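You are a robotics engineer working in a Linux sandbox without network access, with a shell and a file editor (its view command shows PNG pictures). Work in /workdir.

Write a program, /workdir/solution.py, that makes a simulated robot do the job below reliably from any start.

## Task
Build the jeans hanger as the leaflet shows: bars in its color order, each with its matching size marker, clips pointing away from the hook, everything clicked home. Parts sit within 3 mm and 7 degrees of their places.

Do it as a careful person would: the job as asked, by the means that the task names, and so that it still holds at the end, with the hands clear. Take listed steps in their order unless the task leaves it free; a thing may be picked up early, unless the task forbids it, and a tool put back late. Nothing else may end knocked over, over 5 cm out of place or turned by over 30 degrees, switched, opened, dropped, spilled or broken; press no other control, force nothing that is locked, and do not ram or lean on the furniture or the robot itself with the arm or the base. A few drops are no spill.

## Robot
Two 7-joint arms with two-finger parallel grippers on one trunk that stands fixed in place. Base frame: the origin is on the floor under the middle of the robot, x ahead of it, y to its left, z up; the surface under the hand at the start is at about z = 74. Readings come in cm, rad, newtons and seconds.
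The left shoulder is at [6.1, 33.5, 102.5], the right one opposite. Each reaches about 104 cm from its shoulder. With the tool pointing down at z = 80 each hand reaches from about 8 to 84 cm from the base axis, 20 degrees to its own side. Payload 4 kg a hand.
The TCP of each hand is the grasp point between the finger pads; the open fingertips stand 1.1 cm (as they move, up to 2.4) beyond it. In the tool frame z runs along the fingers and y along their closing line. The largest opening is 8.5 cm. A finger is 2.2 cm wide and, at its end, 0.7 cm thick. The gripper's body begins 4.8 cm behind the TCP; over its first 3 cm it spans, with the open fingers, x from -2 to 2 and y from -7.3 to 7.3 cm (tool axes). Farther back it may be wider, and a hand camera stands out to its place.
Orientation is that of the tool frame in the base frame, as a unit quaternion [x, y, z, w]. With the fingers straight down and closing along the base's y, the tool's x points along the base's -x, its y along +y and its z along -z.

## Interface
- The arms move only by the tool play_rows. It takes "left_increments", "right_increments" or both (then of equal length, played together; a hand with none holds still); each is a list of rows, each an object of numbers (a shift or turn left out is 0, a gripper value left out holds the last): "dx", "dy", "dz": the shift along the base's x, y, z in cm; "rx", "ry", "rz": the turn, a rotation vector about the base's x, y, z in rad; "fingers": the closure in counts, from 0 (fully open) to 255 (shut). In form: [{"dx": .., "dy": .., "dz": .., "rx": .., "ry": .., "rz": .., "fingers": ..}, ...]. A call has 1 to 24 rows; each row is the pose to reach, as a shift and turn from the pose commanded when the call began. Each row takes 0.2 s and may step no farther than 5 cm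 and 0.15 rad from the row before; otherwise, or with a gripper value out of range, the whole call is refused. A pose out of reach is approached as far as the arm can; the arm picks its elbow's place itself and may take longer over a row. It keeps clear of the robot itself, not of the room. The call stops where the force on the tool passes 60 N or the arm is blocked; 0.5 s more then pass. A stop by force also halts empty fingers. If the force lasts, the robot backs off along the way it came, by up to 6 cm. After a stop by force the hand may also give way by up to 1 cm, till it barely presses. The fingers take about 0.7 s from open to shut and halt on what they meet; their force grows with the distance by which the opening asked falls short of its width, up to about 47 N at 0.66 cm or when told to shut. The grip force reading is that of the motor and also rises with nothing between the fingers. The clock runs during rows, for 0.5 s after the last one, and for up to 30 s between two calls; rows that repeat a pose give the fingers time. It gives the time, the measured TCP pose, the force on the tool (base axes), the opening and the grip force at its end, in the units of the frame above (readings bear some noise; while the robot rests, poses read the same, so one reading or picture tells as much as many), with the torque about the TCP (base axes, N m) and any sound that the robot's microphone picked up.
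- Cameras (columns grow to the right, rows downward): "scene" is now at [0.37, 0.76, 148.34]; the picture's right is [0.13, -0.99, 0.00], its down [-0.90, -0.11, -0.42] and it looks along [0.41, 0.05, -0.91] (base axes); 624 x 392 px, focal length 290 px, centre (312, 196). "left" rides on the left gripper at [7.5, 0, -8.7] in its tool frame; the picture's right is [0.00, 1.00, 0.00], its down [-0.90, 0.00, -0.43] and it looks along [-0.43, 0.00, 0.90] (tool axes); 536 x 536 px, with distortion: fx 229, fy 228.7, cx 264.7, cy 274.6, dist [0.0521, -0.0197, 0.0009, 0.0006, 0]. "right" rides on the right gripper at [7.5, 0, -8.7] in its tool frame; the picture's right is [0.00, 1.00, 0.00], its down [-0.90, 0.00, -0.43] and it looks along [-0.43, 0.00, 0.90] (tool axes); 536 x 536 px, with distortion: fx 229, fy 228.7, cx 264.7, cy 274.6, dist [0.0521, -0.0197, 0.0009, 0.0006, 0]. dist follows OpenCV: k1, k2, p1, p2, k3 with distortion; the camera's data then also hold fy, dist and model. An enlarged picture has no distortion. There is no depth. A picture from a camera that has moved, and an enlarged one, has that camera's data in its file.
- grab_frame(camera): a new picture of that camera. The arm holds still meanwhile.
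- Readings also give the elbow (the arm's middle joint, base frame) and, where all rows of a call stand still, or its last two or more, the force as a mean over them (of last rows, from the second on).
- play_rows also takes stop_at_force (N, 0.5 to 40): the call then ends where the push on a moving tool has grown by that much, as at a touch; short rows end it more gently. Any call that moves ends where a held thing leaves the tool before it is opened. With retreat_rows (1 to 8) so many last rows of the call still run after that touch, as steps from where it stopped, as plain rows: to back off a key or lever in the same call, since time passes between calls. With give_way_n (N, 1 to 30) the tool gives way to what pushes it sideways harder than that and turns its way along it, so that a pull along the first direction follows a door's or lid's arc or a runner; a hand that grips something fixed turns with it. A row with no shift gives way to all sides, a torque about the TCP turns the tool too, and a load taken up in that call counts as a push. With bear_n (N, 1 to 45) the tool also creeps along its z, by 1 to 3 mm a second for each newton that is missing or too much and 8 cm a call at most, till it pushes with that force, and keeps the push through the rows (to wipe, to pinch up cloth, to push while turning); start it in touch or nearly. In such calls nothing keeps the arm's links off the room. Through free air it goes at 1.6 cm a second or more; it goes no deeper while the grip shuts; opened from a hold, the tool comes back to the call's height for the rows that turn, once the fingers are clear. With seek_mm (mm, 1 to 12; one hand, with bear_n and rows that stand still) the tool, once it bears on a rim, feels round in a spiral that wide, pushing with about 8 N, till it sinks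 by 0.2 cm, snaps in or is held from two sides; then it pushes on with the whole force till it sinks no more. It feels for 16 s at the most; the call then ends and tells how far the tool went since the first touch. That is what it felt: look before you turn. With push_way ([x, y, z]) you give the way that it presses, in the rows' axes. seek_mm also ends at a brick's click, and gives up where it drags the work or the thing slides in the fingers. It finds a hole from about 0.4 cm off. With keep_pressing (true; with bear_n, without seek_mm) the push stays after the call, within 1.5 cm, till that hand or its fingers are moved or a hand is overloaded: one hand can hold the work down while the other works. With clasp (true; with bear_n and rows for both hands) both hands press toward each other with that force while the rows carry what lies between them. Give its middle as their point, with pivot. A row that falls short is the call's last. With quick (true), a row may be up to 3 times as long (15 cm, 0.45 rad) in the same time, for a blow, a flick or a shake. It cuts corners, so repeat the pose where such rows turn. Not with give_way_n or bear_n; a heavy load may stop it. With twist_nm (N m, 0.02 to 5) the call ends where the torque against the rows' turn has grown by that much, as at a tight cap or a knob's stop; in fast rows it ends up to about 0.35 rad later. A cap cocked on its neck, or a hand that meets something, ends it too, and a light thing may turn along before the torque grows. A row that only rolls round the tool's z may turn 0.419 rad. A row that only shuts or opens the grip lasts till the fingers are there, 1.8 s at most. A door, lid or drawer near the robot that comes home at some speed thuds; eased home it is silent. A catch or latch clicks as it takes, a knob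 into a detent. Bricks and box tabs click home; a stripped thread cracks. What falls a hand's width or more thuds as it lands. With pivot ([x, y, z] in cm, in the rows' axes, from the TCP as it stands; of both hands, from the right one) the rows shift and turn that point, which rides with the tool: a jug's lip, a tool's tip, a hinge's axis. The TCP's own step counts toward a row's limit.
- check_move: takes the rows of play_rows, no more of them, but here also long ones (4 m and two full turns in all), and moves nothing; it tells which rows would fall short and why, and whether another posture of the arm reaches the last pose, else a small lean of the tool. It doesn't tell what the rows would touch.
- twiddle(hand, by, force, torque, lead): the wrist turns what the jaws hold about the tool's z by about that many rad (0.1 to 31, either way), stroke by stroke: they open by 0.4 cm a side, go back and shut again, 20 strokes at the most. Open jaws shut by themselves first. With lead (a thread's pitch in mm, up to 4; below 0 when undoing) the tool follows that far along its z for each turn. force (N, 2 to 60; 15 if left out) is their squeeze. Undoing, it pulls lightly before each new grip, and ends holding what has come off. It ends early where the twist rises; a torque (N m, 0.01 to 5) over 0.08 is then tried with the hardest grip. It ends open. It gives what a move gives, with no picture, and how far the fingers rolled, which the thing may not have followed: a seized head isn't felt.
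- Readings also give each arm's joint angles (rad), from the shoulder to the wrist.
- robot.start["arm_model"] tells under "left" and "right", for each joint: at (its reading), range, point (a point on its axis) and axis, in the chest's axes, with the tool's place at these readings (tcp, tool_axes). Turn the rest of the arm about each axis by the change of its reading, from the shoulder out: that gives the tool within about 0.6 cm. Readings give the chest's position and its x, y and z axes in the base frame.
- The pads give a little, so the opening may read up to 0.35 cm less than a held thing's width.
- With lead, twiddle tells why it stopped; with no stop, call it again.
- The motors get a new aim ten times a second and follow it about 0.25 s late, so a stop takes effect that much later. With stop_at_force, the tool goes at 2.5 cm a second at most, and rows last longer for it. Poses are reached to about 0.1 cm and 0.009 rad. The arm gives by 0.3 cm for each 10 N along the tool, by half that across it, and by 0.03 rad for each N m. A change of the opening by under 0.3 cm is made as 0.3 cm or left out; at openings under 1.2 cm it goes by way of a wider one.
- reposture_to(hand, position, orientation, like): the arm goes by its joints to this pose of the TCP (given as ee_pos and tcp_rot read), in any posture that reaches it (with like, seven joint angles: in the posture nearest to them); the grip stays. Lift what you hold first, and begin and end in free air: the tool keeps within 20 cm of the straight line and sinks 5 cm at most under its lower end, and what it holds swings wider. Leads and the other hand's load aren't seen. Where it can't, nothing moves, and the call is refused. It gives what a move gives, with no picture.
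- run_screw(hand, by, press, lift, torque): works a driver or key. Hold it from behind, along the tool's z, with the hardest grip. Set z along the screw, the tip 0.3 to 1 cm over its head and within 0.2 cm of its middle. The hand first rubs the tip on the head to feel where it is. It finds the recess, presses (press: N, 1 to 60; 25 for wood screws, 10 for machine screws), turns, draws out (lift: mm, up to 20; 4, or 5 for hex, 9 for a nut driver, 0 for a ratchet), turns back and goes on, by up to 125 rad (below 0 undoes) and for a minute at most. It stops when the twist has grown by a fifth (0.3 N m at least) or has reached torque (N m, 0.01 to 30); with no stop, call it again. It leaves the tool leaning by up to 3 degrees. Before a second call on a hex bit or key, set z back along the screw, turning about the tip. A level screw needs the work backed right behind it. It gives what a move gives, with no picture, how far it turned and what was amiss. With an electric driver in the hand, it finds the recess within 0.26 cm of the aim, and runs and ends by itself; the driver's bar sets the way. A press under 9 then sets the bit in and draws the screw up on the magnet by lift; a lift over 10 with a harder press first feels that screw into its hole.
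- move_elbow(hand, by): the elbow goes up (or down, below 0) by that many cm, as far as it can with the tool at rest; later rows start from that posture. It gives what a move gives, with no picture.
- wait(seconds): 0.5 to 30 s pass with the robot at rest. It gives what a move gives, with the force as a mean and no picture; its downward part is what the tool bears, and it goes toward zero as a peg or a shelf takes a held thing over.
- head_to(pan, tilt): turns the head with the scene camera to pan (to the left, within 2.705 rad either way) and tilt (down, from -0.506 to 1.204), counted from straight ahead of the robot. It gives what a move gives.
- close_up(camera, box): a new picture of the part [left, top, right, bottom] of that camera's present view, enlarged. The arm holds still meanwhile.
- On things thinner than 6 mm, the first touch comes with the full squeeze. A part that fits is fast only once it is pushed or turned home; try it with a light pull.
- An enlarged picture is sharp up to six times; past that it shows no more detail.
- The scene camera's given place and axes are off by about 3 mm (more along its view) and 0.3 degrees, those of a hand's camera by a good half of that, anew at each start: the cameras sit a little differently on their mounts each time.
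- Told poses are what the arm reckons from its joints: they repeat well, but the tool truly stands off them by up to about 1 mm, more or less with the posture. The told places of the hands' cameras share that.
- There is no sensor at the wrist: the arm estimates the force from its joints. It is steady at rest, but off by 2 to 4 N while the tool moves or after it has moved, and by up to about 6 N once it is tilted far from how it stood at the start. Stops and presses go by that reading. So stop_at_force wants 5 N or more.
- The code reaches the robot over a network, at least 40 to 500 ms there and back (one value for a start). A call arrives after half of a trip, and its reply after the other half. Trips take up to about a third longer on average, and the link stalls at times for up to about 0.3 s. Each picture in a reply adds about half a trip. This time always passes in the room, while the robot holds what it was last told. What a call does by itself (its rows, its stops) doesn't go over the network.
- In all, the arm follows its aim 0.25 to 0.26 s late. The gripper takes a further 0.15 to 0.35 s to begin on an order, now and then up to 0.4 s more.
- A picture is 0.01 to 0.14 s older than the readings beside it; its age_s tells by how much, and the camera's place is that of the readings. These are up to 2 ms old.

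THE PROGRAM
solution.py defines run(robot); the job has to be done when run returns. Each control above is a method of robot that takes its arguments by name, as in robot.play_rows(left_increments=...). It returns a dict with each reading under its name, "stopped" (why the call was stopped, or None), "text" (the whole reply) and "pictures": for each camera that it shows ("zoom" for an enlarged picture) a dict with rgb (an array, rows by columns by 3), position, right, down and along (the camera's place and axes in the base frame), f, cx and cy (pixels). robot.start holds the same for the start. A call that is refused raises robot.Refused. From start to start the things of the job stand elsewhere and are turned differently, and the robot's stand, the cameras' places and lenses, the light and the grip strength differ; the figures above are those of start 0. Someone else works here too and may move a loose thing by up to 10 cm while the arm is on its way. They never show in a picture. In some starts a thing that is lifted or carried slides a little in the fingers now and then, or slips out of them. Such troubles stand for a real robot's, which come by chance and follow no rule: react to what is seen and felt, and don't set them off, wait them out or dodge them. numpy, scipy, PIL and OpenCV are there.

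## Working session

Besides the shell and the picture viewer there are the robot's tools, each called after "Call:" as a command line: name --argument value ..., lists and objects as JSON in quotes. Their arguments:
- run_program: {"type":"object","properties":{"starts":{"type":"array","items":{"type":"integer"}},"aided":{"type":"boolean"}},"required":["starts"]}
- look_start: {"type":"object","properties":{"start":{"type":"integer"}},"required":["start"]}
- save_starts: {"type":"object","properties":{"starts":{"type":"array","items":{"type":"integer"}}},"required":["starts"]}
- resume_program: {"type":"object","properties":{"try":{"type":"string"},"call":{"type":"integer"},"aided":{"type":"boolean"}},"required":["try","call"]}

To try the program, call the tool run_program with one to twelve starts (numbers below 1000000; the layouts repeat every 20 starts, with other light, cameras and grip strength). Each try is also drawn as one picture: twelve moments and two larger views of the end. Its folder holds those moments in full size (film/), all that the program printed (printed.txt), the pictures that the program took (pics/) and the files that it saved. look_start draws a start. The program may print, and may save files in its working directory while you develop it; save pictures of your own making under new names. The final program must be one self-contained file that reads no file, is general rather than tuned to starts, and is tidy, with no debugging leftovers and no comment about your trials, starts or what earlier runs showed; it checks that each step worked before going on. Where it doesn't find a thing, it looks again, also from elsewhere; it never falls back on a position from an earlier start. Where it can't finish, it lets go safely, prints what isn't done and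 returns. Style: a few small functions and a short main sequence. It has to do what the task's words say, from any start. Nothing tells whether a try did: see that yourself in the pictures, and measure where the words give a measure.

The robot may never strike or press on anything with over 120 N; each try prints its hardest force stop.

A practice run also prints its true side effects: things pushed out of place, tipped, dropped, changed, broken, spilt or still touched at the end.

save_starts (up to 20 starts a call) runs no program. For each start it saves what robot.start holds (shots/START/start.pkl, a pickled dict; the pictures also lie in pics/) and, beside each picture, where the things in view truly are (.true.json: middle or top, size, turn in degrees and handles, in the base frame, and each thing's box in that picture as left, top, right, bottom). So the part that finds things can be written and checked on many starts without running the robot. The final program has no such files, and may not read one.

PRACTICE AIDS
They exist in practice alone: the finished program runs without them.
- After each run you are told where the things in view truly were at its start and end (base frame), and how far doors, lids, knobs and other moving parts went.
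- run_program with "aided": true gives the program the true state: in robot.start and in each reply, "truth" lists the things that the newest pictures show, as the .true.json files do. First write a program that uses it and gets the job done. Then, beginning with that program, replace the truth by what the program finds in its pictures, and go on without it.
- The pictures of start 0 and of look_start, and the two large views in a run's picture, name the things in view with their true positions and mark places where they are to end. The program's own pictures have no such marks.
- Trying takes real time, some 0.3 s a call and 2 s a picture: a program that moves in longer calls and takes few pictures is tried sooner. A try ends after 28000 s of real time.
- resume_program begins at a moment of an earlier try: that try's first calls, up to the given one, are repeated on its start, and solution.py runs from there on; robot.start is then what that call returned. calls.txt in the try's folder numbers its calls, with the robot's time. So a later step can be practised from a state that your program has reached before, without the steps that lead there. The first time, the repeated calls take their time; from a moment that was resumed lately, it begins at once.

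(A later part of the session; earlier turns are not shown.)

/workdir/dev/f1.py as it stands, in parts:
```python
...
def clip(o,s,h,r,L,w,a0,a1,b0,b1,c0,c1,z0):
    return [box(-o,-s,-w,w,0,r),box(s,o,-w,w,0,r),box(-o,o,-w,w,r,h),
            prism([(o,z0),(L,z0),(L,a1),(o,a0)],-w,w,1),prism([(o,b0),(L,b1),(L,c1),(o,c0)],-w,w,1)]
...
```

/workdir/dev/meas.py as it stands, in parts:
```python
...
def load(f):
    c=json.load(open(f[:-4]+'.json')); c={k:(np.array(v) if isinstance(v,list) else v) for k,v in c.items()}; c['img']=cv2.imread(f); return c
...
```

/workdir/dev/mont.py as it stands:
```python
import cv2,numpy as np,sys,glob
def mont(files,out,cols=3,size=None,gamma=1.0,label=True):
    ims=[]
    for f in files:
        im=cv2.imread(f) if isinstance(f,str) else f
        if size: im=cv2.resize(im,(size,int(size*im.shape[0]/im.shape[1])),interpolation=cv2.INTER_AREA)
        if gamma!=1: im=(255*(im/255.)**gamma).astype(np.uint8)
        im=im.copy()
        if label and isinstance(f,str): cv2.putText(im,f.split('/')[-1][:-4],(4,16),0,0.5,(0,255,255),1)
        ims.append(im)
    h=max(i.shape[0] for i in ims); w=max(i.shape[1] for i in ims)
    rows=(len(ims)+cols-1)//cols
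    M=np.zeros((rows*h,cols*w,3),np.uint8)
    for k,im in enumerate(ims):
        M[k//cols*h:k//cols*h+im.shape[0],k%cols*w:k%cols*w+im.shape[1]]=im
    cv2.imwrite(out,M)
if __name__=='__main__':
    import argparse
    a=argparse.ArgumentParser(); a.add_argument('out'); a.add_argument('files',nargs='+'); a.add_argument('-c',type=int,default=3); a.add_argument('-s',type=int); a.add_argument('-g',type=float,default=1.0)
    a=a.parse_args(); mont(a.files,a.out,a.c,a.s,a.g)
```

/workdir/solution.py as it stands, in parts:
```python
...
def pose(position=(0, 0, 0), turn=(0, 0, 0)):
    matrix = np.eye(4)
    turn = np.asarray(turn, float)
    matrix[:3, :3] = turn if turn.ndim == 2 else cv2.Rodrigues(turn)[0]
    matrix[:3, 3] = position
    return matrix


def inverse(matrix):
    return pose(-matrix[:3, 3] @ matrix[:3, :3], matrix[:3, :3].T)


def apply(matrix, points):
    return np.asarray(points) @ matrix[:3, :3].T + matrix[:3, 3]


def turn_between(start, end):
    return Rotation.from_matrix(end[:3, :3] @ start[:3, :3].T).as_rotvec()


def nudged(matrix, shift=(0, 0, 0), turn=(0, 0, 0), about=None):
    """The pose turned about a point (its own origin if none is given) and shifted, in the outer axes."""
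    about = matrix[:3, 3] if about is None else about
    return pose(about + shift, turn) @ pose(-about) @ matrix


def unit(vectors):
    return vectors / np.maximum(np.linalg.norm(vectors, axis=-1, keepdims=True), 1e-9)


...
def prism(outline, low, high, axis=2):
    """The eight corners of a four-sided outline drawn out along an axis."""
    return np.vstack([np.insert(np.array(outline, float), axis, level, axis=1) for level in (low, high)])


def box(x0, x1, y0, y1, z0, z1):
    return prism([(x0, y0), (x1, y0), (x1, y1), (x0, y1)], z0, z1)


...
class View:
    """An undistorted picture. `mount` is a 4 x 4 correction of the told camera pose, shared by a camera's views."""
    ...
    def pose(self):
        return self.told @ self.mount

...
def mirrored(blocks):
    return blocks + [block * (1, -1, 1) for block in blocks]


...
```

View /tmp/m1.png

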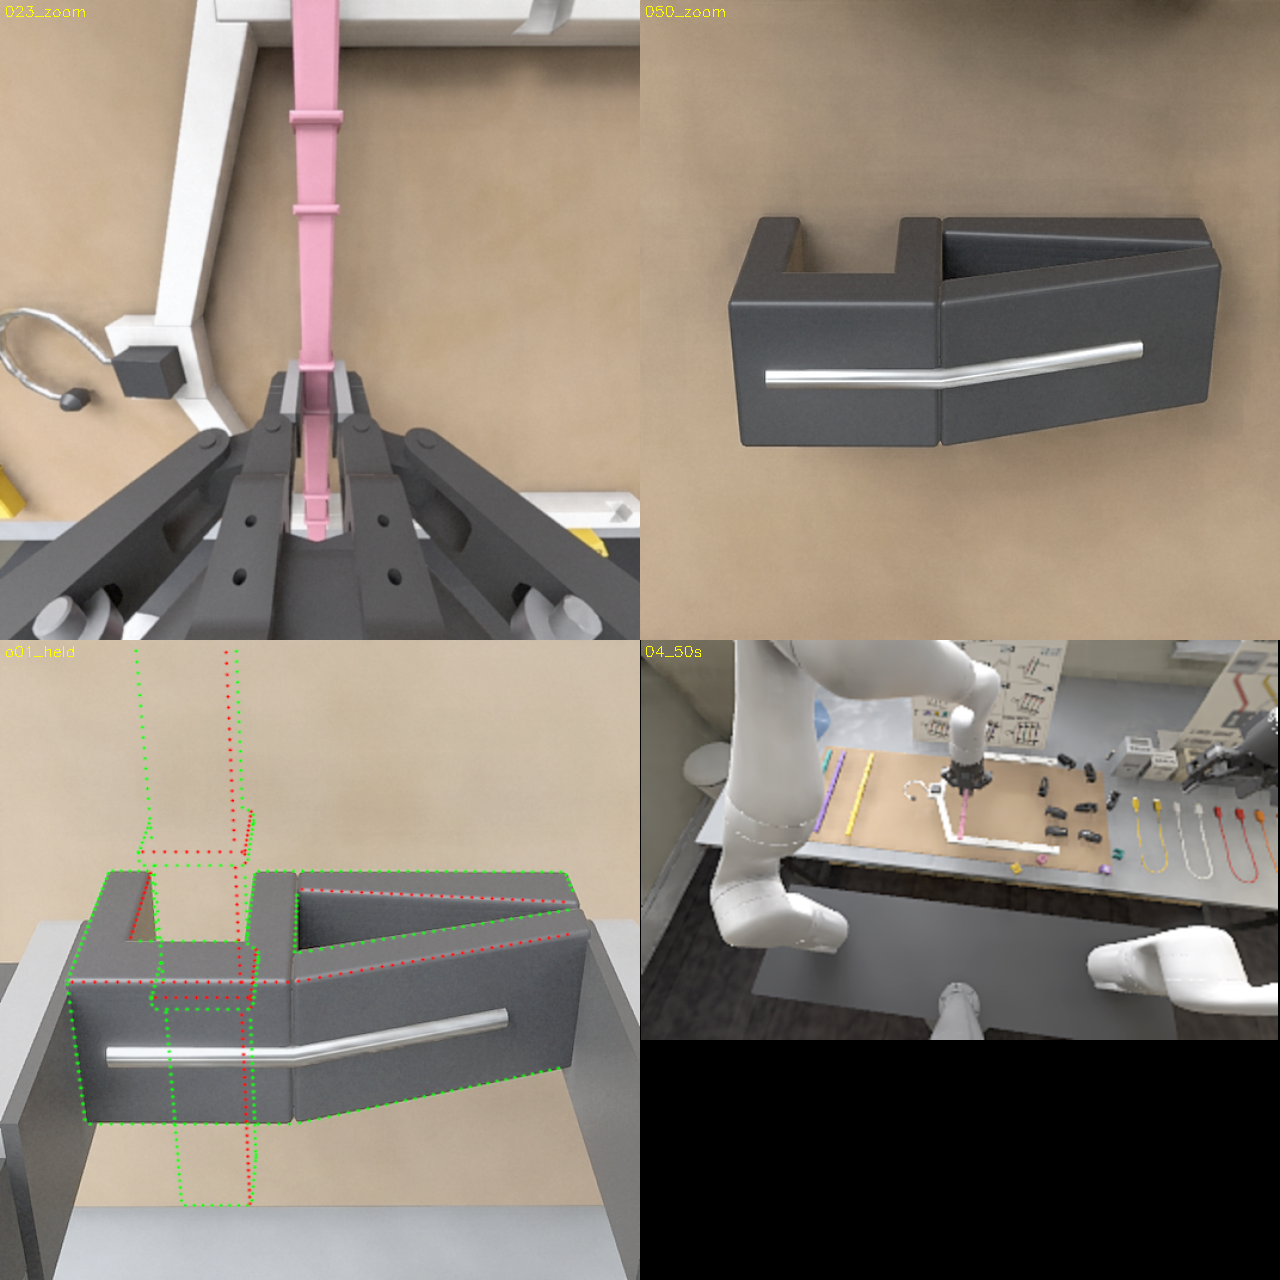

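```bash
cd /workdir; python3 - <<'E'
import pickle,numpy as np
s=pickle.load(open('shots/0/start.pkl','rb'))
print(s.keys()); print(s['arm_model']['right']); print({k:(v if k!='rgb' else v.shape) for k,v in s['pictures']['left'].items()})
for i in range(20):
    s=pickle.load(open(f'shots/{i}/start.pkl','rb'))
    print(i,s['left_ee_pos'],s['left_joint angles'][6],s['right_ee_pos'],s['right_joint angles'][6],np.round(s['left_tcp_rot'],2),s['chest position'],s['head pan, tilt'],s['pictures']['left']['rgb'].shape,s['pictures']['left']['f'],s['pictures']['scene']['rgb'].shape)
E
grep -h -A6 -i "check" runs/00*/printed.txt | head -30; cat runs/009_start0/pics/050_zoom.json
```

```text
dict_keys(['stopped', 'text', 'clock', 'left_ee_pos', 'left_tcp_rot', 'left_force', 'left_wrist_torque', 'left_finger_gap', 'left_grasp_force', 'left_joint angles', 'left_elbow', 'right_ee_pos', 'right_tcp_rot', 'right_force', 'right_wrist_torque', 'right_finger_gap', 'right_grasp_force', 'right_joint angles', 'right_elbow', 'chest position', 'chest axes', 'head pan, tilt', 'pictures', 'arm_model'])
{'at': [-0.71524, 0.57631, -1.40988, 1.49557, 0.56968, 1.54514, 2.46353], 'range': [[-3.05433, 3.05433], [-2.19911, 2.19911], [-3.05433, 3.05433], [0.03491, 2.53073], [-3.05433, 3.05433], [-2.04204, 2.04204], [-3.05433, 3.05433]], 'point': [[6.0, -33.0, -12.84], [5.65, -33.41, 0.0], [13.89, -41.41, 17.64], [22.21, -48.5, 35.62], [38.08, -34.98, 35.46], [46.31, -28.31, 35.21], [46.33, -28.3, 18.46]], 'axis': [[0.0, 0.0, 1.0], [0.6558, 0.755, 0.0], [-0.4114, 0.3574, -0.8384], [-0.5197, 0.6637, 0.5379], [-0.7775, -0.6284, 0.0241], [-0.6286, 0.7777, -0.0015], [-0.0021, 0.0002, 1.0]], 'slides': [False, False, False, False, False, False, False], 'tcp': [46.36, -28.3, 4.26], 'tool_axes': [[-1.0, -0.0017,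 -0.0021], [-0.0017, 1.0, -0.0002], [0.0021, -0.0002, -1.0]]}
{'position': array([ 36.03,  14.59, 116.48]), 'right': array([-6.e-04,  1.e+00,  8.e-04]), 'down': array([9.025e-01, 2.000e-04, 4.306e-01]), 'along': array([ 0.4306,  0.001 , -0.9025]), 'f': 229.0, 'cx': 264.7, 'cy': 274.6, 'fy': 228.7, 'dist': array([ 0.0521, -0.0197,  0.0009,  0.0006,  0.    ]), 'model': 'radial', 'age_s': 0.051, 'rgb': (536, 536, 3)}
0 [43.63, 14.6, 107.65] 2.574 [46.36, -28.27, 106.73] 2.463 [0. 1. 0. 0.] [0.02, 0.01, 102.5] [0.126, 1.141] (536, 536, 3) 229.0 (392, 624, 3)
1 [44.27, 12.37, 104.17] 2.393 [47.89, -25.78, 107.58] 2.482 [0. 1. 0. 0.] [-0.01, 0.02, 102.48] [0.093, 1.08] (536, 536, 3) 229.0 (392, 624, 3)
2 [52.12, 15.32, 100.69] 2.47 [47.81, -35.73, 103.64] -2.595 [0. 1. 0. 0.] [0.01, 0.01, 102.49] [0.094, 0.974] (536, 536, 3) 229.0 (392, 624, 3)
3 [42.15, 18.38, 106.43] 2.628 [49.22, -23.02, 103.31] 2.449 [0. 1. 0. 0.] [0.01, 0.02, 102.48] [0.255, 1.201] (536, 536, 3) 229.0 (392, 624, 3)
4 [53.21, 11.2, 99.88] 2.485 [52.36, -34.67, 101.12] 2.623 [-0.  1.  0.  0.] [0.03, -0.0, 102.49] [0.119, 1.042] (536, 536, 3) 229.0 (392, 624, 3)
5 [51.47, 17.3, 99.52] 2.463 [46.17, -28.68, 104.71] 2.405 [ 0.  1. -0.  0.] [0.01, 0.02, 102.47] [0.239, 0.951] (536, 536, 3) 229.0 (392, 624, 3)
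6 [51.59, 17.03, 102.43] 2.527 [49.05, -23.45, 100.99] 2.47 [0. 1. 0. 0.] [-0.0, -0.01, 102.48] [-0.007, 1.011] (536, 536, 3) 229.0 (392, 624, 3)
7 [45.17, 8.52, 105.88] 2.457 [46.99, -27.39, 101.34] 2.33 [0. 1. 0. 0.] [0.01, -0.0, 102.48] [0.009, 1.031] (536, 536, 3) 229.0 (392, 624, 3)
8 [54.99, 44.85, 102.57] -2.524 [53.63, -8.61, 99.71] 2.449 [0. 1. 0. 0.] [-0.01, -0.01, 102.48] [0.431, 0.866] (536, 536, 3) 229.0 (392, 624, 3)
9 [44.36, 11.92, 109.27] 2.529 [47.33, -26.75, 101.11] 2.327 [ 0.  1.  0. -0.] [-0.01, -0.02, 102.48] [0.059, 1.054] (536, 536, 3) 229.0 (392, 624, 3)
10 [48.03, 25.42, 104.02] 2.794 [50.25, -20.63, 99.57] 2.499 [-0.  1.  0.  0.] [-0.0, -0.01, 102.5] [0.166, 1.009] (536, 536, 3) 229.0 (392, 624, 3)
11 [48.4, 24.73, 100.41] 2.773 [51.68, -16.66, 101.29] 2.496 [0. 1. 0. 0.] [-0.0, -0.01, 102.49] [0.248, 0.976] (536, 536, 3) 229.0 (392, 624, 3)
12 [48.74, 24.0, 100.85] 2.759 [42.66, -17.11, 108.79] 2.471 [0. 1. 0. 0.] [-0.0, -0.0, 102.49] [0.267, 1.075] (536, 536, 3) 229.0 (392, 624, 3)
13 [45.33, 7.86, 105.33] 2.459 [51.35, -35.99, 100.68] -2.719 [0. 1. 0. 0.] [-0.0, 0.01, 102.51] [0.012, 1.047] (536, 536, 3) 229.0 (392, 624, 3)
14 [53.74, 8.12, 100.7] 2.452 [50.04, -37.76, 101.04] -2.409 [0. 1. 0. 0.] [0.0, -0.01, 102.49] [0.162, 1.11] (536, 536, 3) 229.0 (392, 624, 3)
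15 [44.08, 13.19, 104.37] 2.499 [47.0, -27.19, 109.32] 2.536 [0. 1. 0. 0.] [0.0, 0.02, 102.49] [0.045, 0.993] (536, 536, 3) 229.0 (392, 624, 3)
16 [51.99, 15.76, 100.99] 2.548 [48.14, -25.22, 106.74] 2.553 [-0.  1.  0.  0.] [0.0, 0.0, 102.48] [0.122, 0.977] (536, 536, 3) 229.0 (392, 624, 3)
17 [45.41, 7.15, 109.03] 2.452 [48.34, -24.92, 102.83] 2.445 [-0.  1.  0.  0.] [0.0, -0.0, 102.48] [-0.075, 0.997] (536, 536, 3) 229.0 (392, 624, 3)
18 [43.02, 16.03, 107.6] 2.475 [43.84, -13.95, 107.1] 2.48 [0. 1. 0. 0.] [0.02, 0.0, 102.47] [0.305, 1.037] (536, 536, 3) 229.0 (392, 624, 3)
19 [49.49, 22.55, 104.44] 2.758 [42.83, -16.63, 105.69] 2.503 [0. 1. 0. 0.] [-0.0, -0.01, 102.48] [0.325, 1.047] (536, 536, 3) 229.0 (392, 624, 3)
{"position": [46.37, -20.42, 89.21], "right": [0.1088, -0.994, -0.0036], "down": [-0.8967, -0.0998, 0.4312], "along": [-0.4291, -0.0437, -0.9022], "f": 1018.5, "cx": 268.9, "cy": 204.6, "age_s": 0.045}
```

```bash
cd /workdir; cat > src/d_arm.py <<'E'


# ---------------------------------------------------------------- cameras and arms

DOWN = np.diag([-1.0, 1.0, -1.0])
WRIST = np.array([0, 0, -31.0])


def tool_pose(position, yaw, lean=(0, 0, 0)):
    """The tool pointing down, turned by yaw and then leaning about a level axis."""
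    return pose(position, lean) @ pose(turn=yaw * Z) @ pose(turn=DOWN)


def yaw_and_lean(tool):
    axis = np.cross(-Z, tool[:3, 2])
    lean = unit(axis) * np.arctan2(np.linalg.norm(axis), -tool[2, 2])
    upright = pose(turn=-lean) @ tool
    return np.arctan2(-upright[1, 0], -upright[0, 0]), lean


def wrapped(angle):
    return (angle + np.pi) % (2 * np.pi) - np.pi


def fingertip(gap):
    """How far the fingertips stand beyond the TCP."""
    return np.sqrt(5.75 ** 2 - (gap / 2 - 0.57) ** 2) - 3.32


def closure(gap):
    return float(np.interp(gap, [0, 1.11, 2.51, 4.51, 5.83, 8.53], [255, 220, 180, 120, 80, 0]))


def hand_blocks(gap):
    """The pads, fingers and palm in the tool's axes."""
    tip, y = fingertip(gap), gap / 2
    finger = [box(-1.15, 1.15, y - 0.03, y + 0.78, tip - 3.8, tip + 0.03),
              prism([(y, tip - 0.5), (y + 1.45, tip - 0.5), (y + 1.9, tip - 3.8), (y, tip - 3.8)], -0.8, 0.8, 0),
              prism([(y - 0.1, tip - 3.7), (y + 3.3, tip - 3.7), (7.3, -8), (0.5, -8)], -2, 2, 0)]
    return np.array(mirrored(finger) + [box(-2, 2, -4, 4, -9, -4.7)])


class Camera:
    def __init__(self, robot, name, picture, carrier=np.eye(4)):
        self.robot, self.name, self.mount = robot, name, np.eye(4)
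        self.whole = View(picture, self.mount)
        self.offset = inverse(carrier) @ self.whole.told

    def close_up(self, points=None, carrier=np.eye(4)):
        """An enlarged picture of the part of the view that holds these points."""
        size = self.whole.size
        low, high = np.zeros(2), size
        if points is not None:
            self.whole.told = carrier @ self.offset
            pixels = np.clip(self.whole.pixels(np.reshape(points, (-1, 3))), 0, size)
            half = size * np.clip(np.max(np.ptp(pixels, axis=0) / size), 1 / 6, 1) / 2
            middle = np.clip((pixels.min(0) + pixels.max(0)) / 2, half, size - half)
            low, high = middle - half, middle + half
        reply = self.robot.close_up(camera=self.name, box=[int(round(edge)) for edge in (*low, *high)])
        return View(reply["pictures"]["zoom"], self.mount)


class Arm:
    def __init__(self, robot, side):
        self.robot, self.side, self.sign = robot, side, 1 if side == "left" else -1
        self.shoulder = np.add(robot.start["chest position"], robot.start["arm_model"][side]["point"][1])
        self.read(robot.start)
        self.aim, self.clicked = self.pose, False
        self.camera = Camera(robot, side, robot.start["pictures"][side], self.pose)

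    def read(self, reply):
        turn = Rotation.from_quat(reply[self.side + "_tcp_rot"]).as_matrix()
        self.pose = pose(reply[self.side + "_ee_pos"], turn)
        self.gap, self.push = reply[self.side + "_finger_gap"], reply[self.side + "_force"][2]
        self.roll = -self.sign * reply[self.side + "_joint angles"][6]

    def look(self, points=None):
        view = self.camera.close_up(points, self.pose)
        view.screens = apply(self.pose, hand_blocks(self.gap))
        return view

    def rows(self, poses, **more):
        steps = [np.r_[p[:3, 3] - self.aim[:3, 3], turn_between(self.aim, p)].tolist() for p in poses]
        rows = [dict(zip(("dx", "dy", "dz", "rx", "ry", "rz"), step), **more) for step in steps]
        return {self.side + "_increments": rows}

    def play(self, poses, gap=None, **options):
        """Plays the poses as rows and tells whether they all ran."""
        fingers = {} if gap is None else {"fingers": closure(gap)}
        for first in range(0, len(poses), 20):
            batch = poses[first:first + 20]
            reply = self.robot.play_rows(**self.rows(batch, **fingers), **options)
            self.read(reply)
            self.clicked |= "snap" in reply["text"]
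            self.aim = self.pose if reply["stopped"] or "bear_n" in options else batch[-1]
            if reply["stopped"]:
                return False
        return True

    def heading(self, tool):
        reach = apply(tool, WRIST) - self.shoulder
        return np.arctan2(reach[1], reach[0])

    def twist(self, tool):
        """How far the wrist is rolled from the middle of its range in this pose."""
        return wrapped(yaw_and_lean(tool)[0] - self.heading(tool) - np.pi)

    def path(self, goals, step=4.5, turn=0.135):
        """Poses from the commanded one through the goals, turning the way that the wrist's range allows."""
        start, poses = self.aim, []
        twist = self.roll + wrapped(self.twist(start) - self.roll)
        for goal in goals:
            (yaw, lean), (last_yaw, last_lean) = yaw_and_lean(start), yaw_and_lean(goal)
            spin = wrapped(last_yaw - yaw)
            if abs(spin) > 0.3:
                spin = wrapped(self.heading(goal) - self.heading(start)) + self.twist(goal) - twist
            shift, tilt = goal[:3, 3] - start[:3, 3], last_lean - lean
            count = int(max(np.linalg.norm(shift) / step, np.hypot(spin, np.linalg.norm(tilt)) / turn)) + 1
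            poses += [tool_pose(start[:3, 3] + t * shift, yaw + t * spin, lean + t * tilt)
                      for t in np.arange(1, count + 1) / count]
            start, twist = goal, twist + spin - wrapped(self.heading(goal) - self.heading(start))
        return poses

    def move(self, *goals, gap=None, step=4.5, **options):
        """A move through free air; tells whether the last goal was reached."""
        ran = self.play(self.path(goals, step), gap, **options)
        miss = np.linalg.norm(self.pose[:3, 3] - self.aim[:3, 3]) + 15 * np.linalg.norm(turn_between(self.aim, self.pose))
        if miss > 0.4:
            self.aim = self.pose
        return ran and miss < 2

    def grip(self, gap):
        self.play([self.aim], gap)
E
cat > dev/build.sh <<'E'
#!/bin/bash
# usage: dev/build.sh out.py extra files...
out=$1; shift
cat /workdir/src/[a-z]_*.py "$@" > $out
E
chmod +x dev/build.sh
cat > dev/e7.py <<'E'

import pickle
np.set_printoptions(precision=2,suppress=True,linewidth=170)
def keep(store,name,view):
    store[name]=dict(rgb=view.rgb,position=view.told[:3,3],right=view.told[:3,0],down=view.told[:3,1],along=view.told[:3,2],f=view.f,cx=view.centre[0]+.5,cy=view.centre[1]+.5)
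def run(robot):
    S={}
    arms=[Arm(robot,s) for s in ('left','right')]
    for a in arms:
        g=a.sign
        base=tool_pose([52,g*17+g*7.5,106],g*np.pi/2,[0,-0.4,0])
        ok=a.move(nudged(a.aim,[0,0,max(0,106-a.aim[2,3])]),base); print(a.side,ok,a.pose[:3,3],a.roll,a.twist(a.pose))
        for k,d in enumerate([(0,0,0),(0,g*5,0),(-4.5,0,-2)]):
            if k: a.move(nudged(base,d))
            keep(S,f'{a.side}_stereo{k}',a.look()); S[f'{a.side}_stereo{k}'].update(tool=a.pose,gap=a.gap)
        ok=a.move(tool_pose([45,g*30,88],g*np.pi/2)); print(a.side,ok,a.pose[:3,3],a.roll,a.twist(a.pose))
        for k,gap in enumerate((8.53,4)):
            a.grip(gap)
            keep(S,f'{a.side}_fingers{k}',a.look(apply(a.pose,box(-2,2,-a.gap/2-2,a.gap/2+2,-2,3)))); S[f'{a.side}_fingers{k}'].update(tool=a.pose,gap=a.gap)
        ok=a.move(tool_pose([45,g*30,100],g*np.pi/2),tool_pose([22,g*66,100],g*np.pi*0.75)); print(a.side,ok,a.pose[:3,3],a.roll,a.twist(a.pose))
    r=robot.head_to(pan=0,tilt=0.89); print(r['text'],list(r.get('pictures',{})))
    r=robot.grab_frame(camera='scene'); S['truth']=r.get('truth')
    cam=Camera(robot,'scene',r['pictures']['scene']); keep(S,'scene',cam.whole)
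    for k,b in enumerate([box(22,80,5,65,74,77),box(22,80,-50,5,74,77),box(20,50,-48,-5,74,77),box(45,80,-48,-5,74,77)]):
        keep(S,f'tile{k}',cam.close_up(b))
    keep(S,'leaflet',cam.close_up(box(60,88,-22,32,74,104)))
    pickle.dump(S,open('views.pkl','wb'))
E
dev/build.sh solution.py dev/e7.py; python3 -c "import solution"
```

```text
(no output)
```

Call:
run_program --starts '[0,14]' --aided true

```text
start 0: the program ran to its end; ended at 35 s after 31 calls; force stops 0; side effects: none; picture: runs/010_start0/film.png
truly, at the start (base frame, cm): hanger frame middle [45.1, 4.4, 75.4], turned -90.0 degrees; hanger hook middle [34.5, 26.1, 75.7], turned -90.0 degrees; pink hanger bar middle [45.1, 39.5, 75.3], turned -90.0 degrees; teal hanger bar middle [45.1, 48.5, 75.3], turned -90.0 degrees; yellow hanger bar middle [45.1, 35.0, 75.3], turned -90.0 degrees; purple hanger bar middle [45.1, 44.0, 75.3], turned -90.0 degrees; hanger clip middle [38.8, -21.4, 75.8], turned -84.0 degrees; hanger clip middle [44.7, -21.4, 75.8], turned -98.0 degrees; hanger clip middle [53.0, -18.0, 75.6], turned -13.0 degrees; hanger clip middle [63.7, -24.9, 75.3], turned 38.0 degrees; hanger clip middle [38.4, -30.4, 75.8], turned -98.0 degrees; hanger clip middle [47.6, -29.7, 75.6], turned 92.0 degrees; hanger clip middle [51.1, -37.6, 75.0], turned 153.0 degrees; hanger clip middle [59.9, -31.7, 75.6], turned 3.0 degrees; pink size marker middle [30.2, -17.4, 75.7], turned -37.0 degrees; teal size marker middle [34.4, -37.6, 75.0], turned -18.0 degrees
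truly, at the end (base frame, cm): hanger frame middle [45.1, 4.4, 75.4], turned -90.0 degrees; hanger hook middle [34.5, 26.1, 75.7], turned -90.0 degrees; pink hanger bar middle [45.1, 39.5, 75.3], turned -90.0 degrees; teal hanger bar middle [45.1, 48.5, 75.3], turned -90.0 degrees; yellow hanger bar middle [45.1, 35.0, 75.3], turned -90.0 degrees; purple hanger bar middle [45.1, 44.0, 75.3], turned -90.0 degrees; hanger clip middle [38.8, -21.4, 75.8], turned -84.0 degrees; hanger clip middle [44.7, -21.4, 75.8], turned -98.0 degrees; hanger clip middle [53.0, -18.0, 75.6], turned -13.0 degrees; hanger clip middle [63.7, -24.9, 75.3], turned 38.0 degrees; hanger clip middle [38.4, -30.4, 75.8], turned -98.0 degrees; hanger clip middle [47.6, -29.7, 75.6], turned 92.0 degrees; hanger clip middle [51.1, -37.6, 75.0], turned 153.0 degrees; hanger clip middle [59.9, -31.7, 75.6], turned 3.0 degrees; pink size marker middle [30.2, -17.4, 75.7], turned -37.0 degrees; teal size marker middle [34.4, -37.6, 75.0], turned -18.0 degrees
left True [ 52.05  24.58 105.96] -1.253 -1.3166227345708064
left True [44.96 30.02 87.96] -1.435 -1.4827000383326727
left True [21.88 66.05 99.97] -2.011 -1.9049977971443366
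right True [ 52.   -24.52 106.07] 1.002 1.3165440352137656
right True [ 45.03 -30.04  87.95] 0.96 1.4858253370733738
right True [ 21.95 -66.14 100.  ] 1.726 1.895314032718086
clock: 32.7
left_ee_pos: [21.97, 65.98, 99.99]
left_tcp_rot: [0.924, -0.383, -0.001, -0.002]
left_force: [0.4, -0.6, 1.5]
left_wrist_torque: [-0.04, 0.24, -0.06]
left_finger_gap: 4.05
left_grasp_force: 0.0
left_joint angles: [-0.78, 0.19, 0.41, 1.815, -0.08, 1.15, 2.002]
left_elbow: [11.38, 39.19, 143.71]
right_ee_pos: [21.97, -66.01, 100.0]
right_tcp_rot: [0.924, 0.383, 0.001, 0.0]
right_force: [1.4, -0.4, 1.7]
right_wrist_torque: [0.08, 0.08, 0.08]
right_finger_gap: 4.05
right_grasp_force: 0.1
right_joint angles: [-1.663, 0.253, -0.67, 1.784, 0.169, 1.164, 1.728]
right_elbow: [4.4, -43.1, 143.3]
chest position: [0.02, 0.01, 102.5]
chest axes: [[1.0, 0.0, 0.0], [0.0, 1.0, 0.0], [0.0, 0.0, 1.0]]
head pan, tilt: [0.002, 0.892] []

start 14: the program ran to its end; ended at 38 s after 32 calls; force stops 0; side effects: none; picture: runs/010_start14/film.png
truly, at the start (base frame, cm): hanger frame middle [40.1, 4.4, 75.4], turned -90.0 degrees; hanger hook middle [29.5, 26.1, 75.7], turned -90.0 degrees; pink hanger bar middle [37.3, 38.1, 75.3], turned 90.0 degrees; teal hanger bar middle [40.1, 48.5, 75.3], turned -90.0 degrees; yellow hanger bar middle [40.1, 35.0, 75.3], turned -90.0 degrees; purple hanger bar middle [40.1, 44.0, 75.3], turned -90.0 degrees; hanger clip middle [63.6, -20.7, 75.0], turned 43.0 degrees; hanger clip middle [36.9, -18.2, 75.6], turned -99.0 degrees; hanger clip middle [46.4, -24.1, 75.6], turned -147.0 degrees; hanger clip middle [54.4, -20.1, 75.6], turned -111.0 degrees; hanger clip middle [34.2, -28.2, 75.6], turned -146.0 degrees; hanger clip middle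 [42.2, -29.7, 75.6], turned 11.0 degrees; hanger clip middle [44.5, -35.7, 75.6], turned -1.0 degrees; hanger clip middle [56.2, -29.9, 75.6], turned -130.0 degrees; pink size marker middle [27.2, -16.7, 75.7], turned -76.0 degrees; teal size marker middle [35.8, -36.6, 75.4], turned 135.0 degrees
truly, at the end (base frame, cm): hanger frame middle [40.1, 4.4, 75.4], turned -90.0 degrees; hanger hook middle [29.5, 26.1, 75.7], turned -90.0 degrees; pink hanger bar middle [37.3, 38.1, 75.3], turned 90.0 degrees; teal hanger bar middle [40.1, 48.5, 75.3], turned -90.0 degrees; yellow hanger bar middle [40.1, 35.0, 75.3], turned -90.0 degrees; purple hanger bar middle [40.1, 44.0, 75.3], turned -90.0 degrees; hanger clip middle [63.6, -20.7, 75.0], turned 43.0 degrees; hanger clip middle [36.9, -18.2, 75.6], turned -99.0 degrees; hanger clip middle [46.4, -24.1, 75.6], turned -147.0 degrees; hanger clip middle [54.4, -20.1, 75.6], turned -111.0 degrees; hanger clip middle [34.2, -28.2, 75.6], turned -146.0 degrees; hanger clip middle [42.2, -29.7, 75.6], turned 11.0 degrees; hanger clip middle [44.5, -35.7, 75.6], turned -1.0 degrees; hanger clip middle [56.2, -29.9, 75.6], turned -130.0 degrees; pink size marker middle [27.2, -16.7, 75.7], turned -76.0 degrees; teal size marker middle [35.8, -36.6, 75.4], turned 135.0 degrees
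left True [ 51.97  24.48 105.92] -1.232 -1.3108575750245168
left True [44.97 29.99 87.98] -1.4 -1.4796155646223923
left True [ 22.08  65.91 100.05] -1.988 -1.899997117813722
right True [ 52.01 -24.52 105.99] 1.36 1.3148419212317828
right True [ 44.98 -30.04  87.99] 1.742 1.4840979821510798
right True [ 21.97 -66.    99.95] 2.187 1.911339477515214
clock: 36.2
left_ee_pos: [22.07, 65.91, 100.0]
left_tcp_rot: [0.924, -0.383, 0.001, -0.003]
left_force: [-1.8, 2.6, -0.4]
left_wrist_torque: [-0.54, -0.26, -0.08]
left_finger_gap: 3.97
left_grasp_force: 0.0
left_joint angles: [-0.829, 0.187, 0.349, 1.815, -0.072, 1.147, 1.988]
left_elbow: [11.03, 39.31, 143.82]
right_ee_pos: [21.96, -66.0, 99.98]
right_tcp_rot: [0.923, 0.384, 0.001, 0.002]
right_force: [-0.6, 1.1, 0.4]
right_wrist_torque: [-0.15, -0.16, -0.13]
right_finger_gap: 3.99
right_grasp_force: 0.1
right_joint angles: [-0.339, 0.255, 0.984, 1.827, -0.232, 1.176, 2.187]
right_elbow: [16.21, -37.5, 143.1]
chest position: [0.0, -0.01, 102.49]
chest axes: [[1.0, 0.0, 0.0], [0.0, 1.0, 0.0], [0.0, 0.0, 1.0]]
head pan, tilt: [0.002, 0.892] []
```

```bash
cd /workdir; ls runs
```

```text
002_start1
003_start0
004_start0
005_start0
006_start0
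007_start0
008_start0
009_start0
010_start0
010_start14
```

```bash
cd /workdir; ls runs/010_start14 runs/010_start14/pics | grep -v json | tr '\n' ' '; cd runs/010_start14/pics; python3 /workdir/dev/mont.py /tmp/m1.png $(ls *_zoom.png | sed -n '1p;4p;5p;6p;9p;10p') -c 3 -s 520;  python3 /workdir/dev/mont.py /tmp/m2.png $(ls *_scene.png | tail -1) $(ls *_zoom.png | tail -5) -c 2 -s 700
```

```text
runs/010_start14: calls.txt film film.png pics printed.txt solution.py views.pkl  runs/010_start14/pics: 000_left.png 000_right.png 000_scene.png 002_zoom.png 004_zoom.png 007_zoom.png 010_zoom.png 013_zoom.png 018_zoom.png 021_zoom.png 023_zoom.png 026_zoom.png 029_zoom.png 032_scene.png 033_zoom.png 034_zoom.png 035_zoom.png 036_zoom.png 037_zoom.png 
```

View /tmp/m1.png

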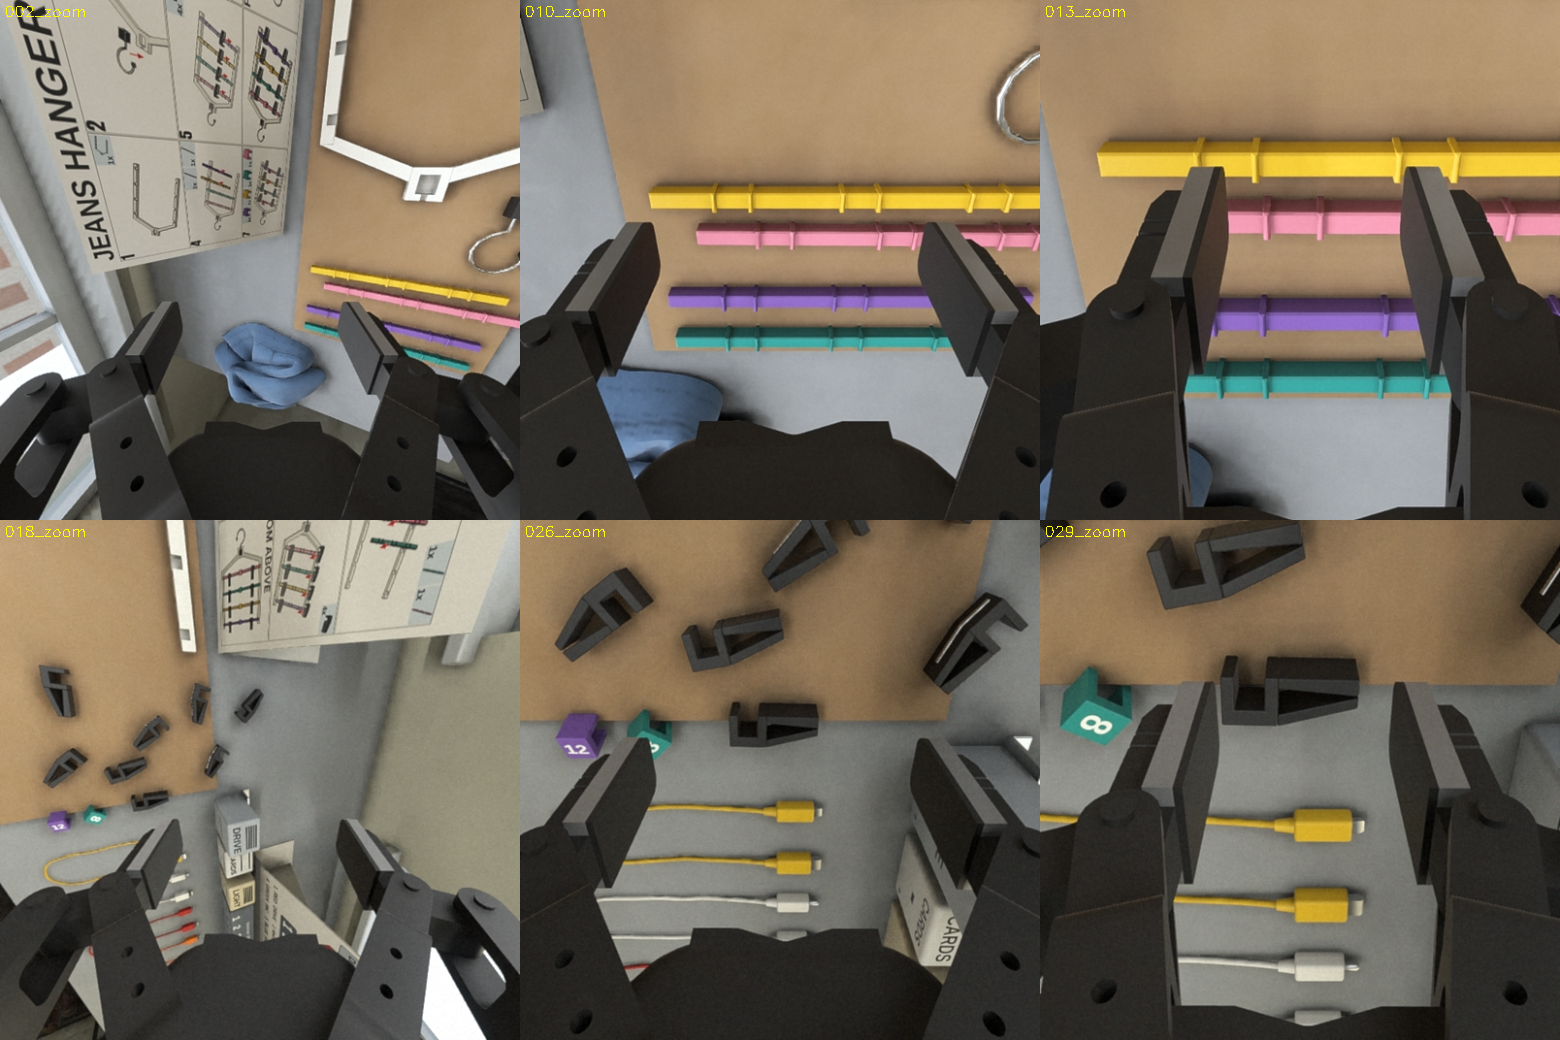

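View /tmp/m2.png

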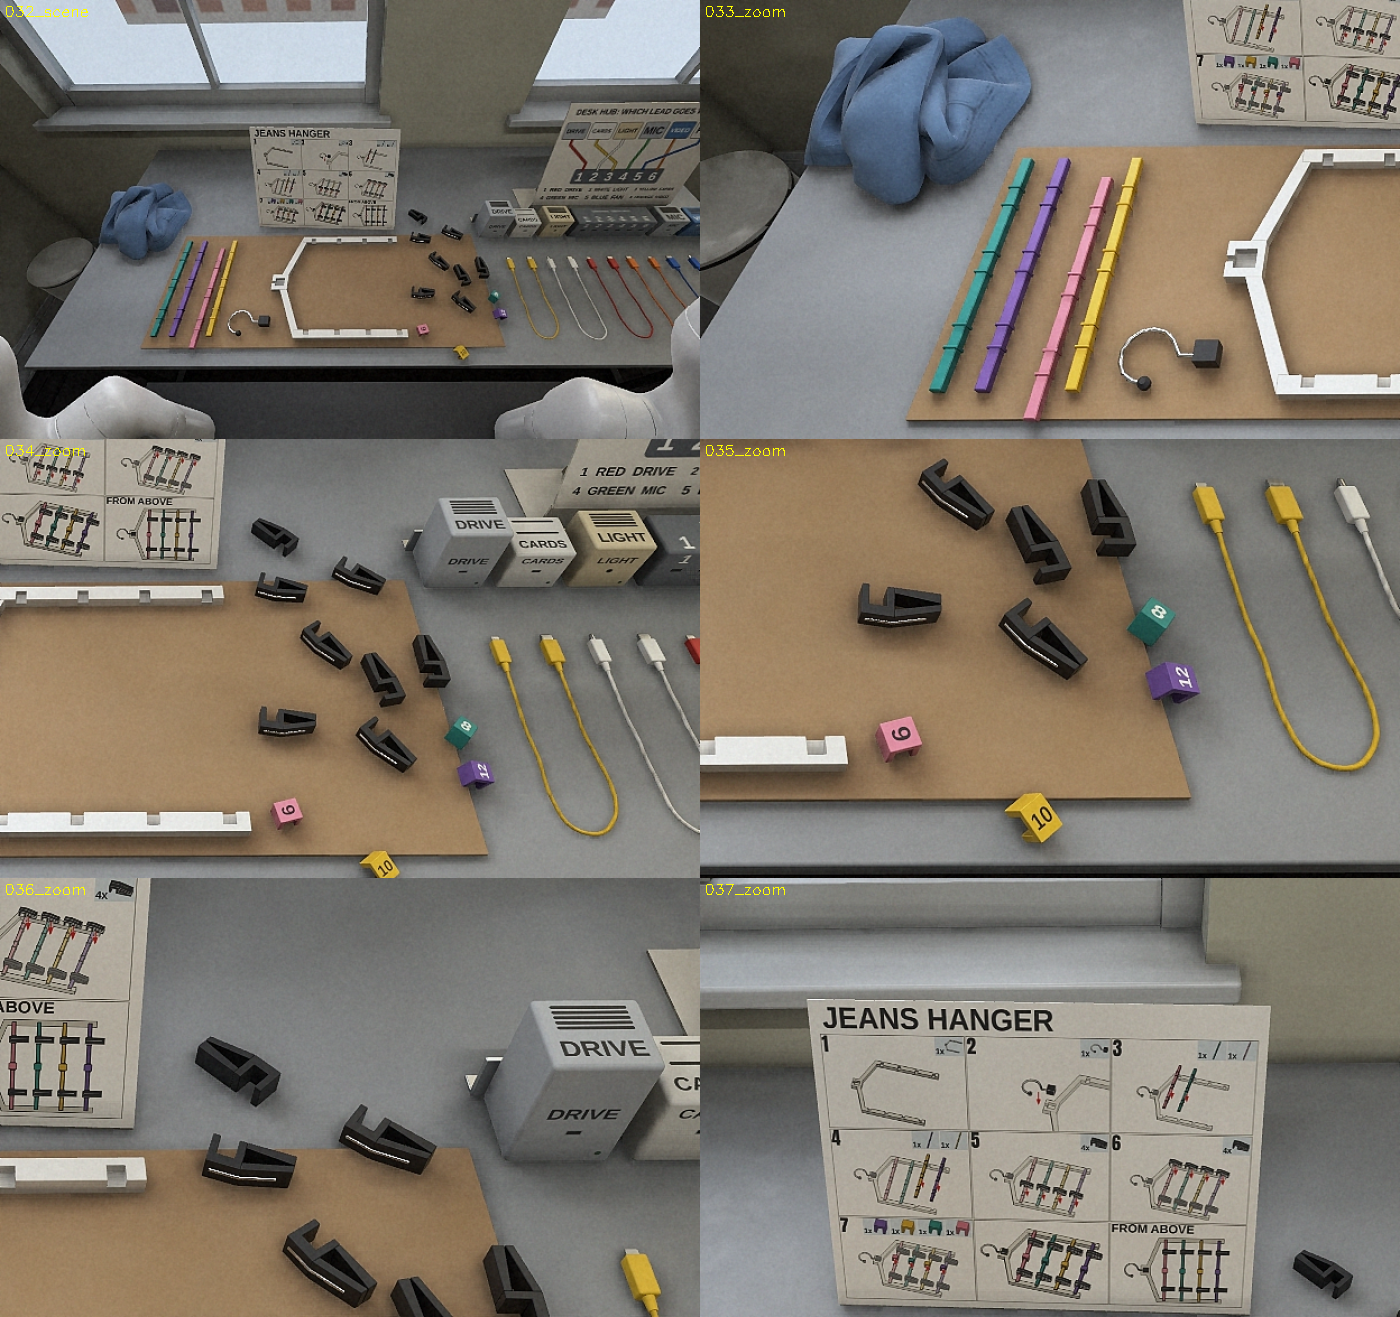

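```bash
cd /workdir; python3 -c "
import pickle;S=pickle.load(open('runs/010_start14/views.pkl','rb'));print(S['truth'][0]);print([t['name'] for t in S['truth']]);print({k:v['rgb'].shape for k,v in S.items() if k!='truth'})"
cat > dev/e8.py <<'E'

import pickle
np.set_printoptions(precision=2,suppress=True,linewidth=170)
def keep(store,name,view,a=None):
    store[name]=dict(rgb=view.rgb,position=view.told[:3,3],right=view.told[:3,0],down=view.told[:3,1],along=view.told[:3,2],f=view.f,cx=view.centre[0]+.5,cy=view.centre[1]+.5)
    if a: store[name].update(tool=a.pose,gap=a.gap)
def run(robot):
    S={}
    arms=[Arm(robot,s) for s in ('left','right')]
    park=lambda a: tool_pose([22,a.sign*66,100],a.sign*np.pi*0.75)
    for a in arms:
        g=a.sign
        base=tool_pose([52,g*24-4,106],g*np.pi/2,[0,-0.4,0])
        if g==1: arms[1].move(nudged(arms[1].aim,[0,min(0,-30-arms[1].aim[1,3]),0]))
        ok=a.move(nudged(a.aim,[0,0,max(0,106-a.aim[2,3])]),base)
        for k,d in enumerate([(0,0,0),(0,-g*5,0),(-4.5,0,-2)]):
            if k: ok&=a.move(nudged(base,d))
            keep(S,f'{a.side}_stereo{k}',a.look(),a)
        ok&=a.move(park(a))
        if not ok: print('MOVE FAILED',a.side)
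    robot.head_to(pan=0,tilt=0.89)
    r=robot.grab_frame(camera='scene'); S['truth']=T=r.get('truth')
    cam=Camera(robot,'scene',r['pictures']['scene']); keep(S,'scene',cam.whole)
    F=np.array([t['centre'] for t in T if 'frame' in t['name']][0])
    for k,b in enumerate([box(-24,24,12,58,-1,2),box(-24,24,-22,22,-1,2),box(-27,3,-48,-12,-1,2),box(-3,32,-48,-12,-1,2)]):
        keep(S,f'tile{k}',cam.close_up(b+F))
    keep(S,'leaflet',cam.close_up(box(20,36,-22,22,-1,30)+F))
    for a in arms:
        g=a.sign
        P=tool_pose([F[0],F[1]-g*9,86],g*np.pi/2)
        ok=a.move(nudged(P,[0,0,10]),P,gap=6)
        keep(S,f'{a.side}_fingers0',a.look(apply(a.pose,box(-2,2,-a.gap/2-1.5,a.gap/2+1.5,-2,3))),a)
        if g==1: a.move(nudged(P,[0,0,10]),park(a))
    parts=[np.array(t['centre']) for t in T if 'clip' in t['name'] or 'marker' in t['name']]
    n=0
    for d,yaw in [((-10,-36),-np.pi/2),((0,-30),-np.pi)]:
        P=tool_pose([F[0]+d[0],F[1]+d[1],88],yaw)
        a.move(P,gap=8.5)
        c=apply(a.pose,[2,0,12])
        for p in sorted(parts,key=lambda p:np.linalg.norm(p-c))[:4]:
            keep(S,f'near{n}',a.look(p+box(-4,4,-4,4,0,0)),a); S[f'near{n}']['target']=p; n+=1
    for v in S.values():
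        if isinstance(v,dict): v['rgb']=cv2.imencode('.png',v['rgb'])[1]
    pickle.dump(S,open('views.pkl','wb'))
E
dev/build.sh solution.py dev/e8.py; python3 -c "import solution"; df -h /workdir | tail -1
```

```text
{'name': 'hanger frame', 'centre': [40.1, 4.4, 75.4], 'size': [34.7, 29.4, 1.6], 'yaw': -90.0, 'tilt': 0, 'foot_top_z': [74.6, 76.2]}
['hanger frame', 'hanger hook', 'pink hanger bar', 'teal hanger bar', 'yellow hanger bar', 'purple hanger bar', 'hanger clip', 'hanger clip', 'hanger clip', 'hanger clip', 'hanger clip', 'hanger clip', 'hanger clip', 'hanger clip', 'pink size marker', 'teal size marker']
{'left_stereo0': (536, 536, 3), 'left_stereo1': (536, 536, 3), 'left_stereo2': (536, 536, 3), 'left_fingers0': (536, 536, 3), 'left_fingers1': (536, 536, 3), 'right_stereo0': (536, 536, 3), 'right_stereo1': (536, 536, 3), 'right_stereo2': (536, 536, 3), 'right_fingers0': (536, 536, 3), 'right_fingers1': (536, 536, 3), 'scene': (392, 624, 3), 'tile0': (392, 624, 3), 'tile1': (392, 624, 3), 'tile2': (392, 624, 3), 'tile3': (392, 624, 3), 'leaflet': (392, 624, 3)}
/dev/vda        252G  1.6G   80G   2% /
```

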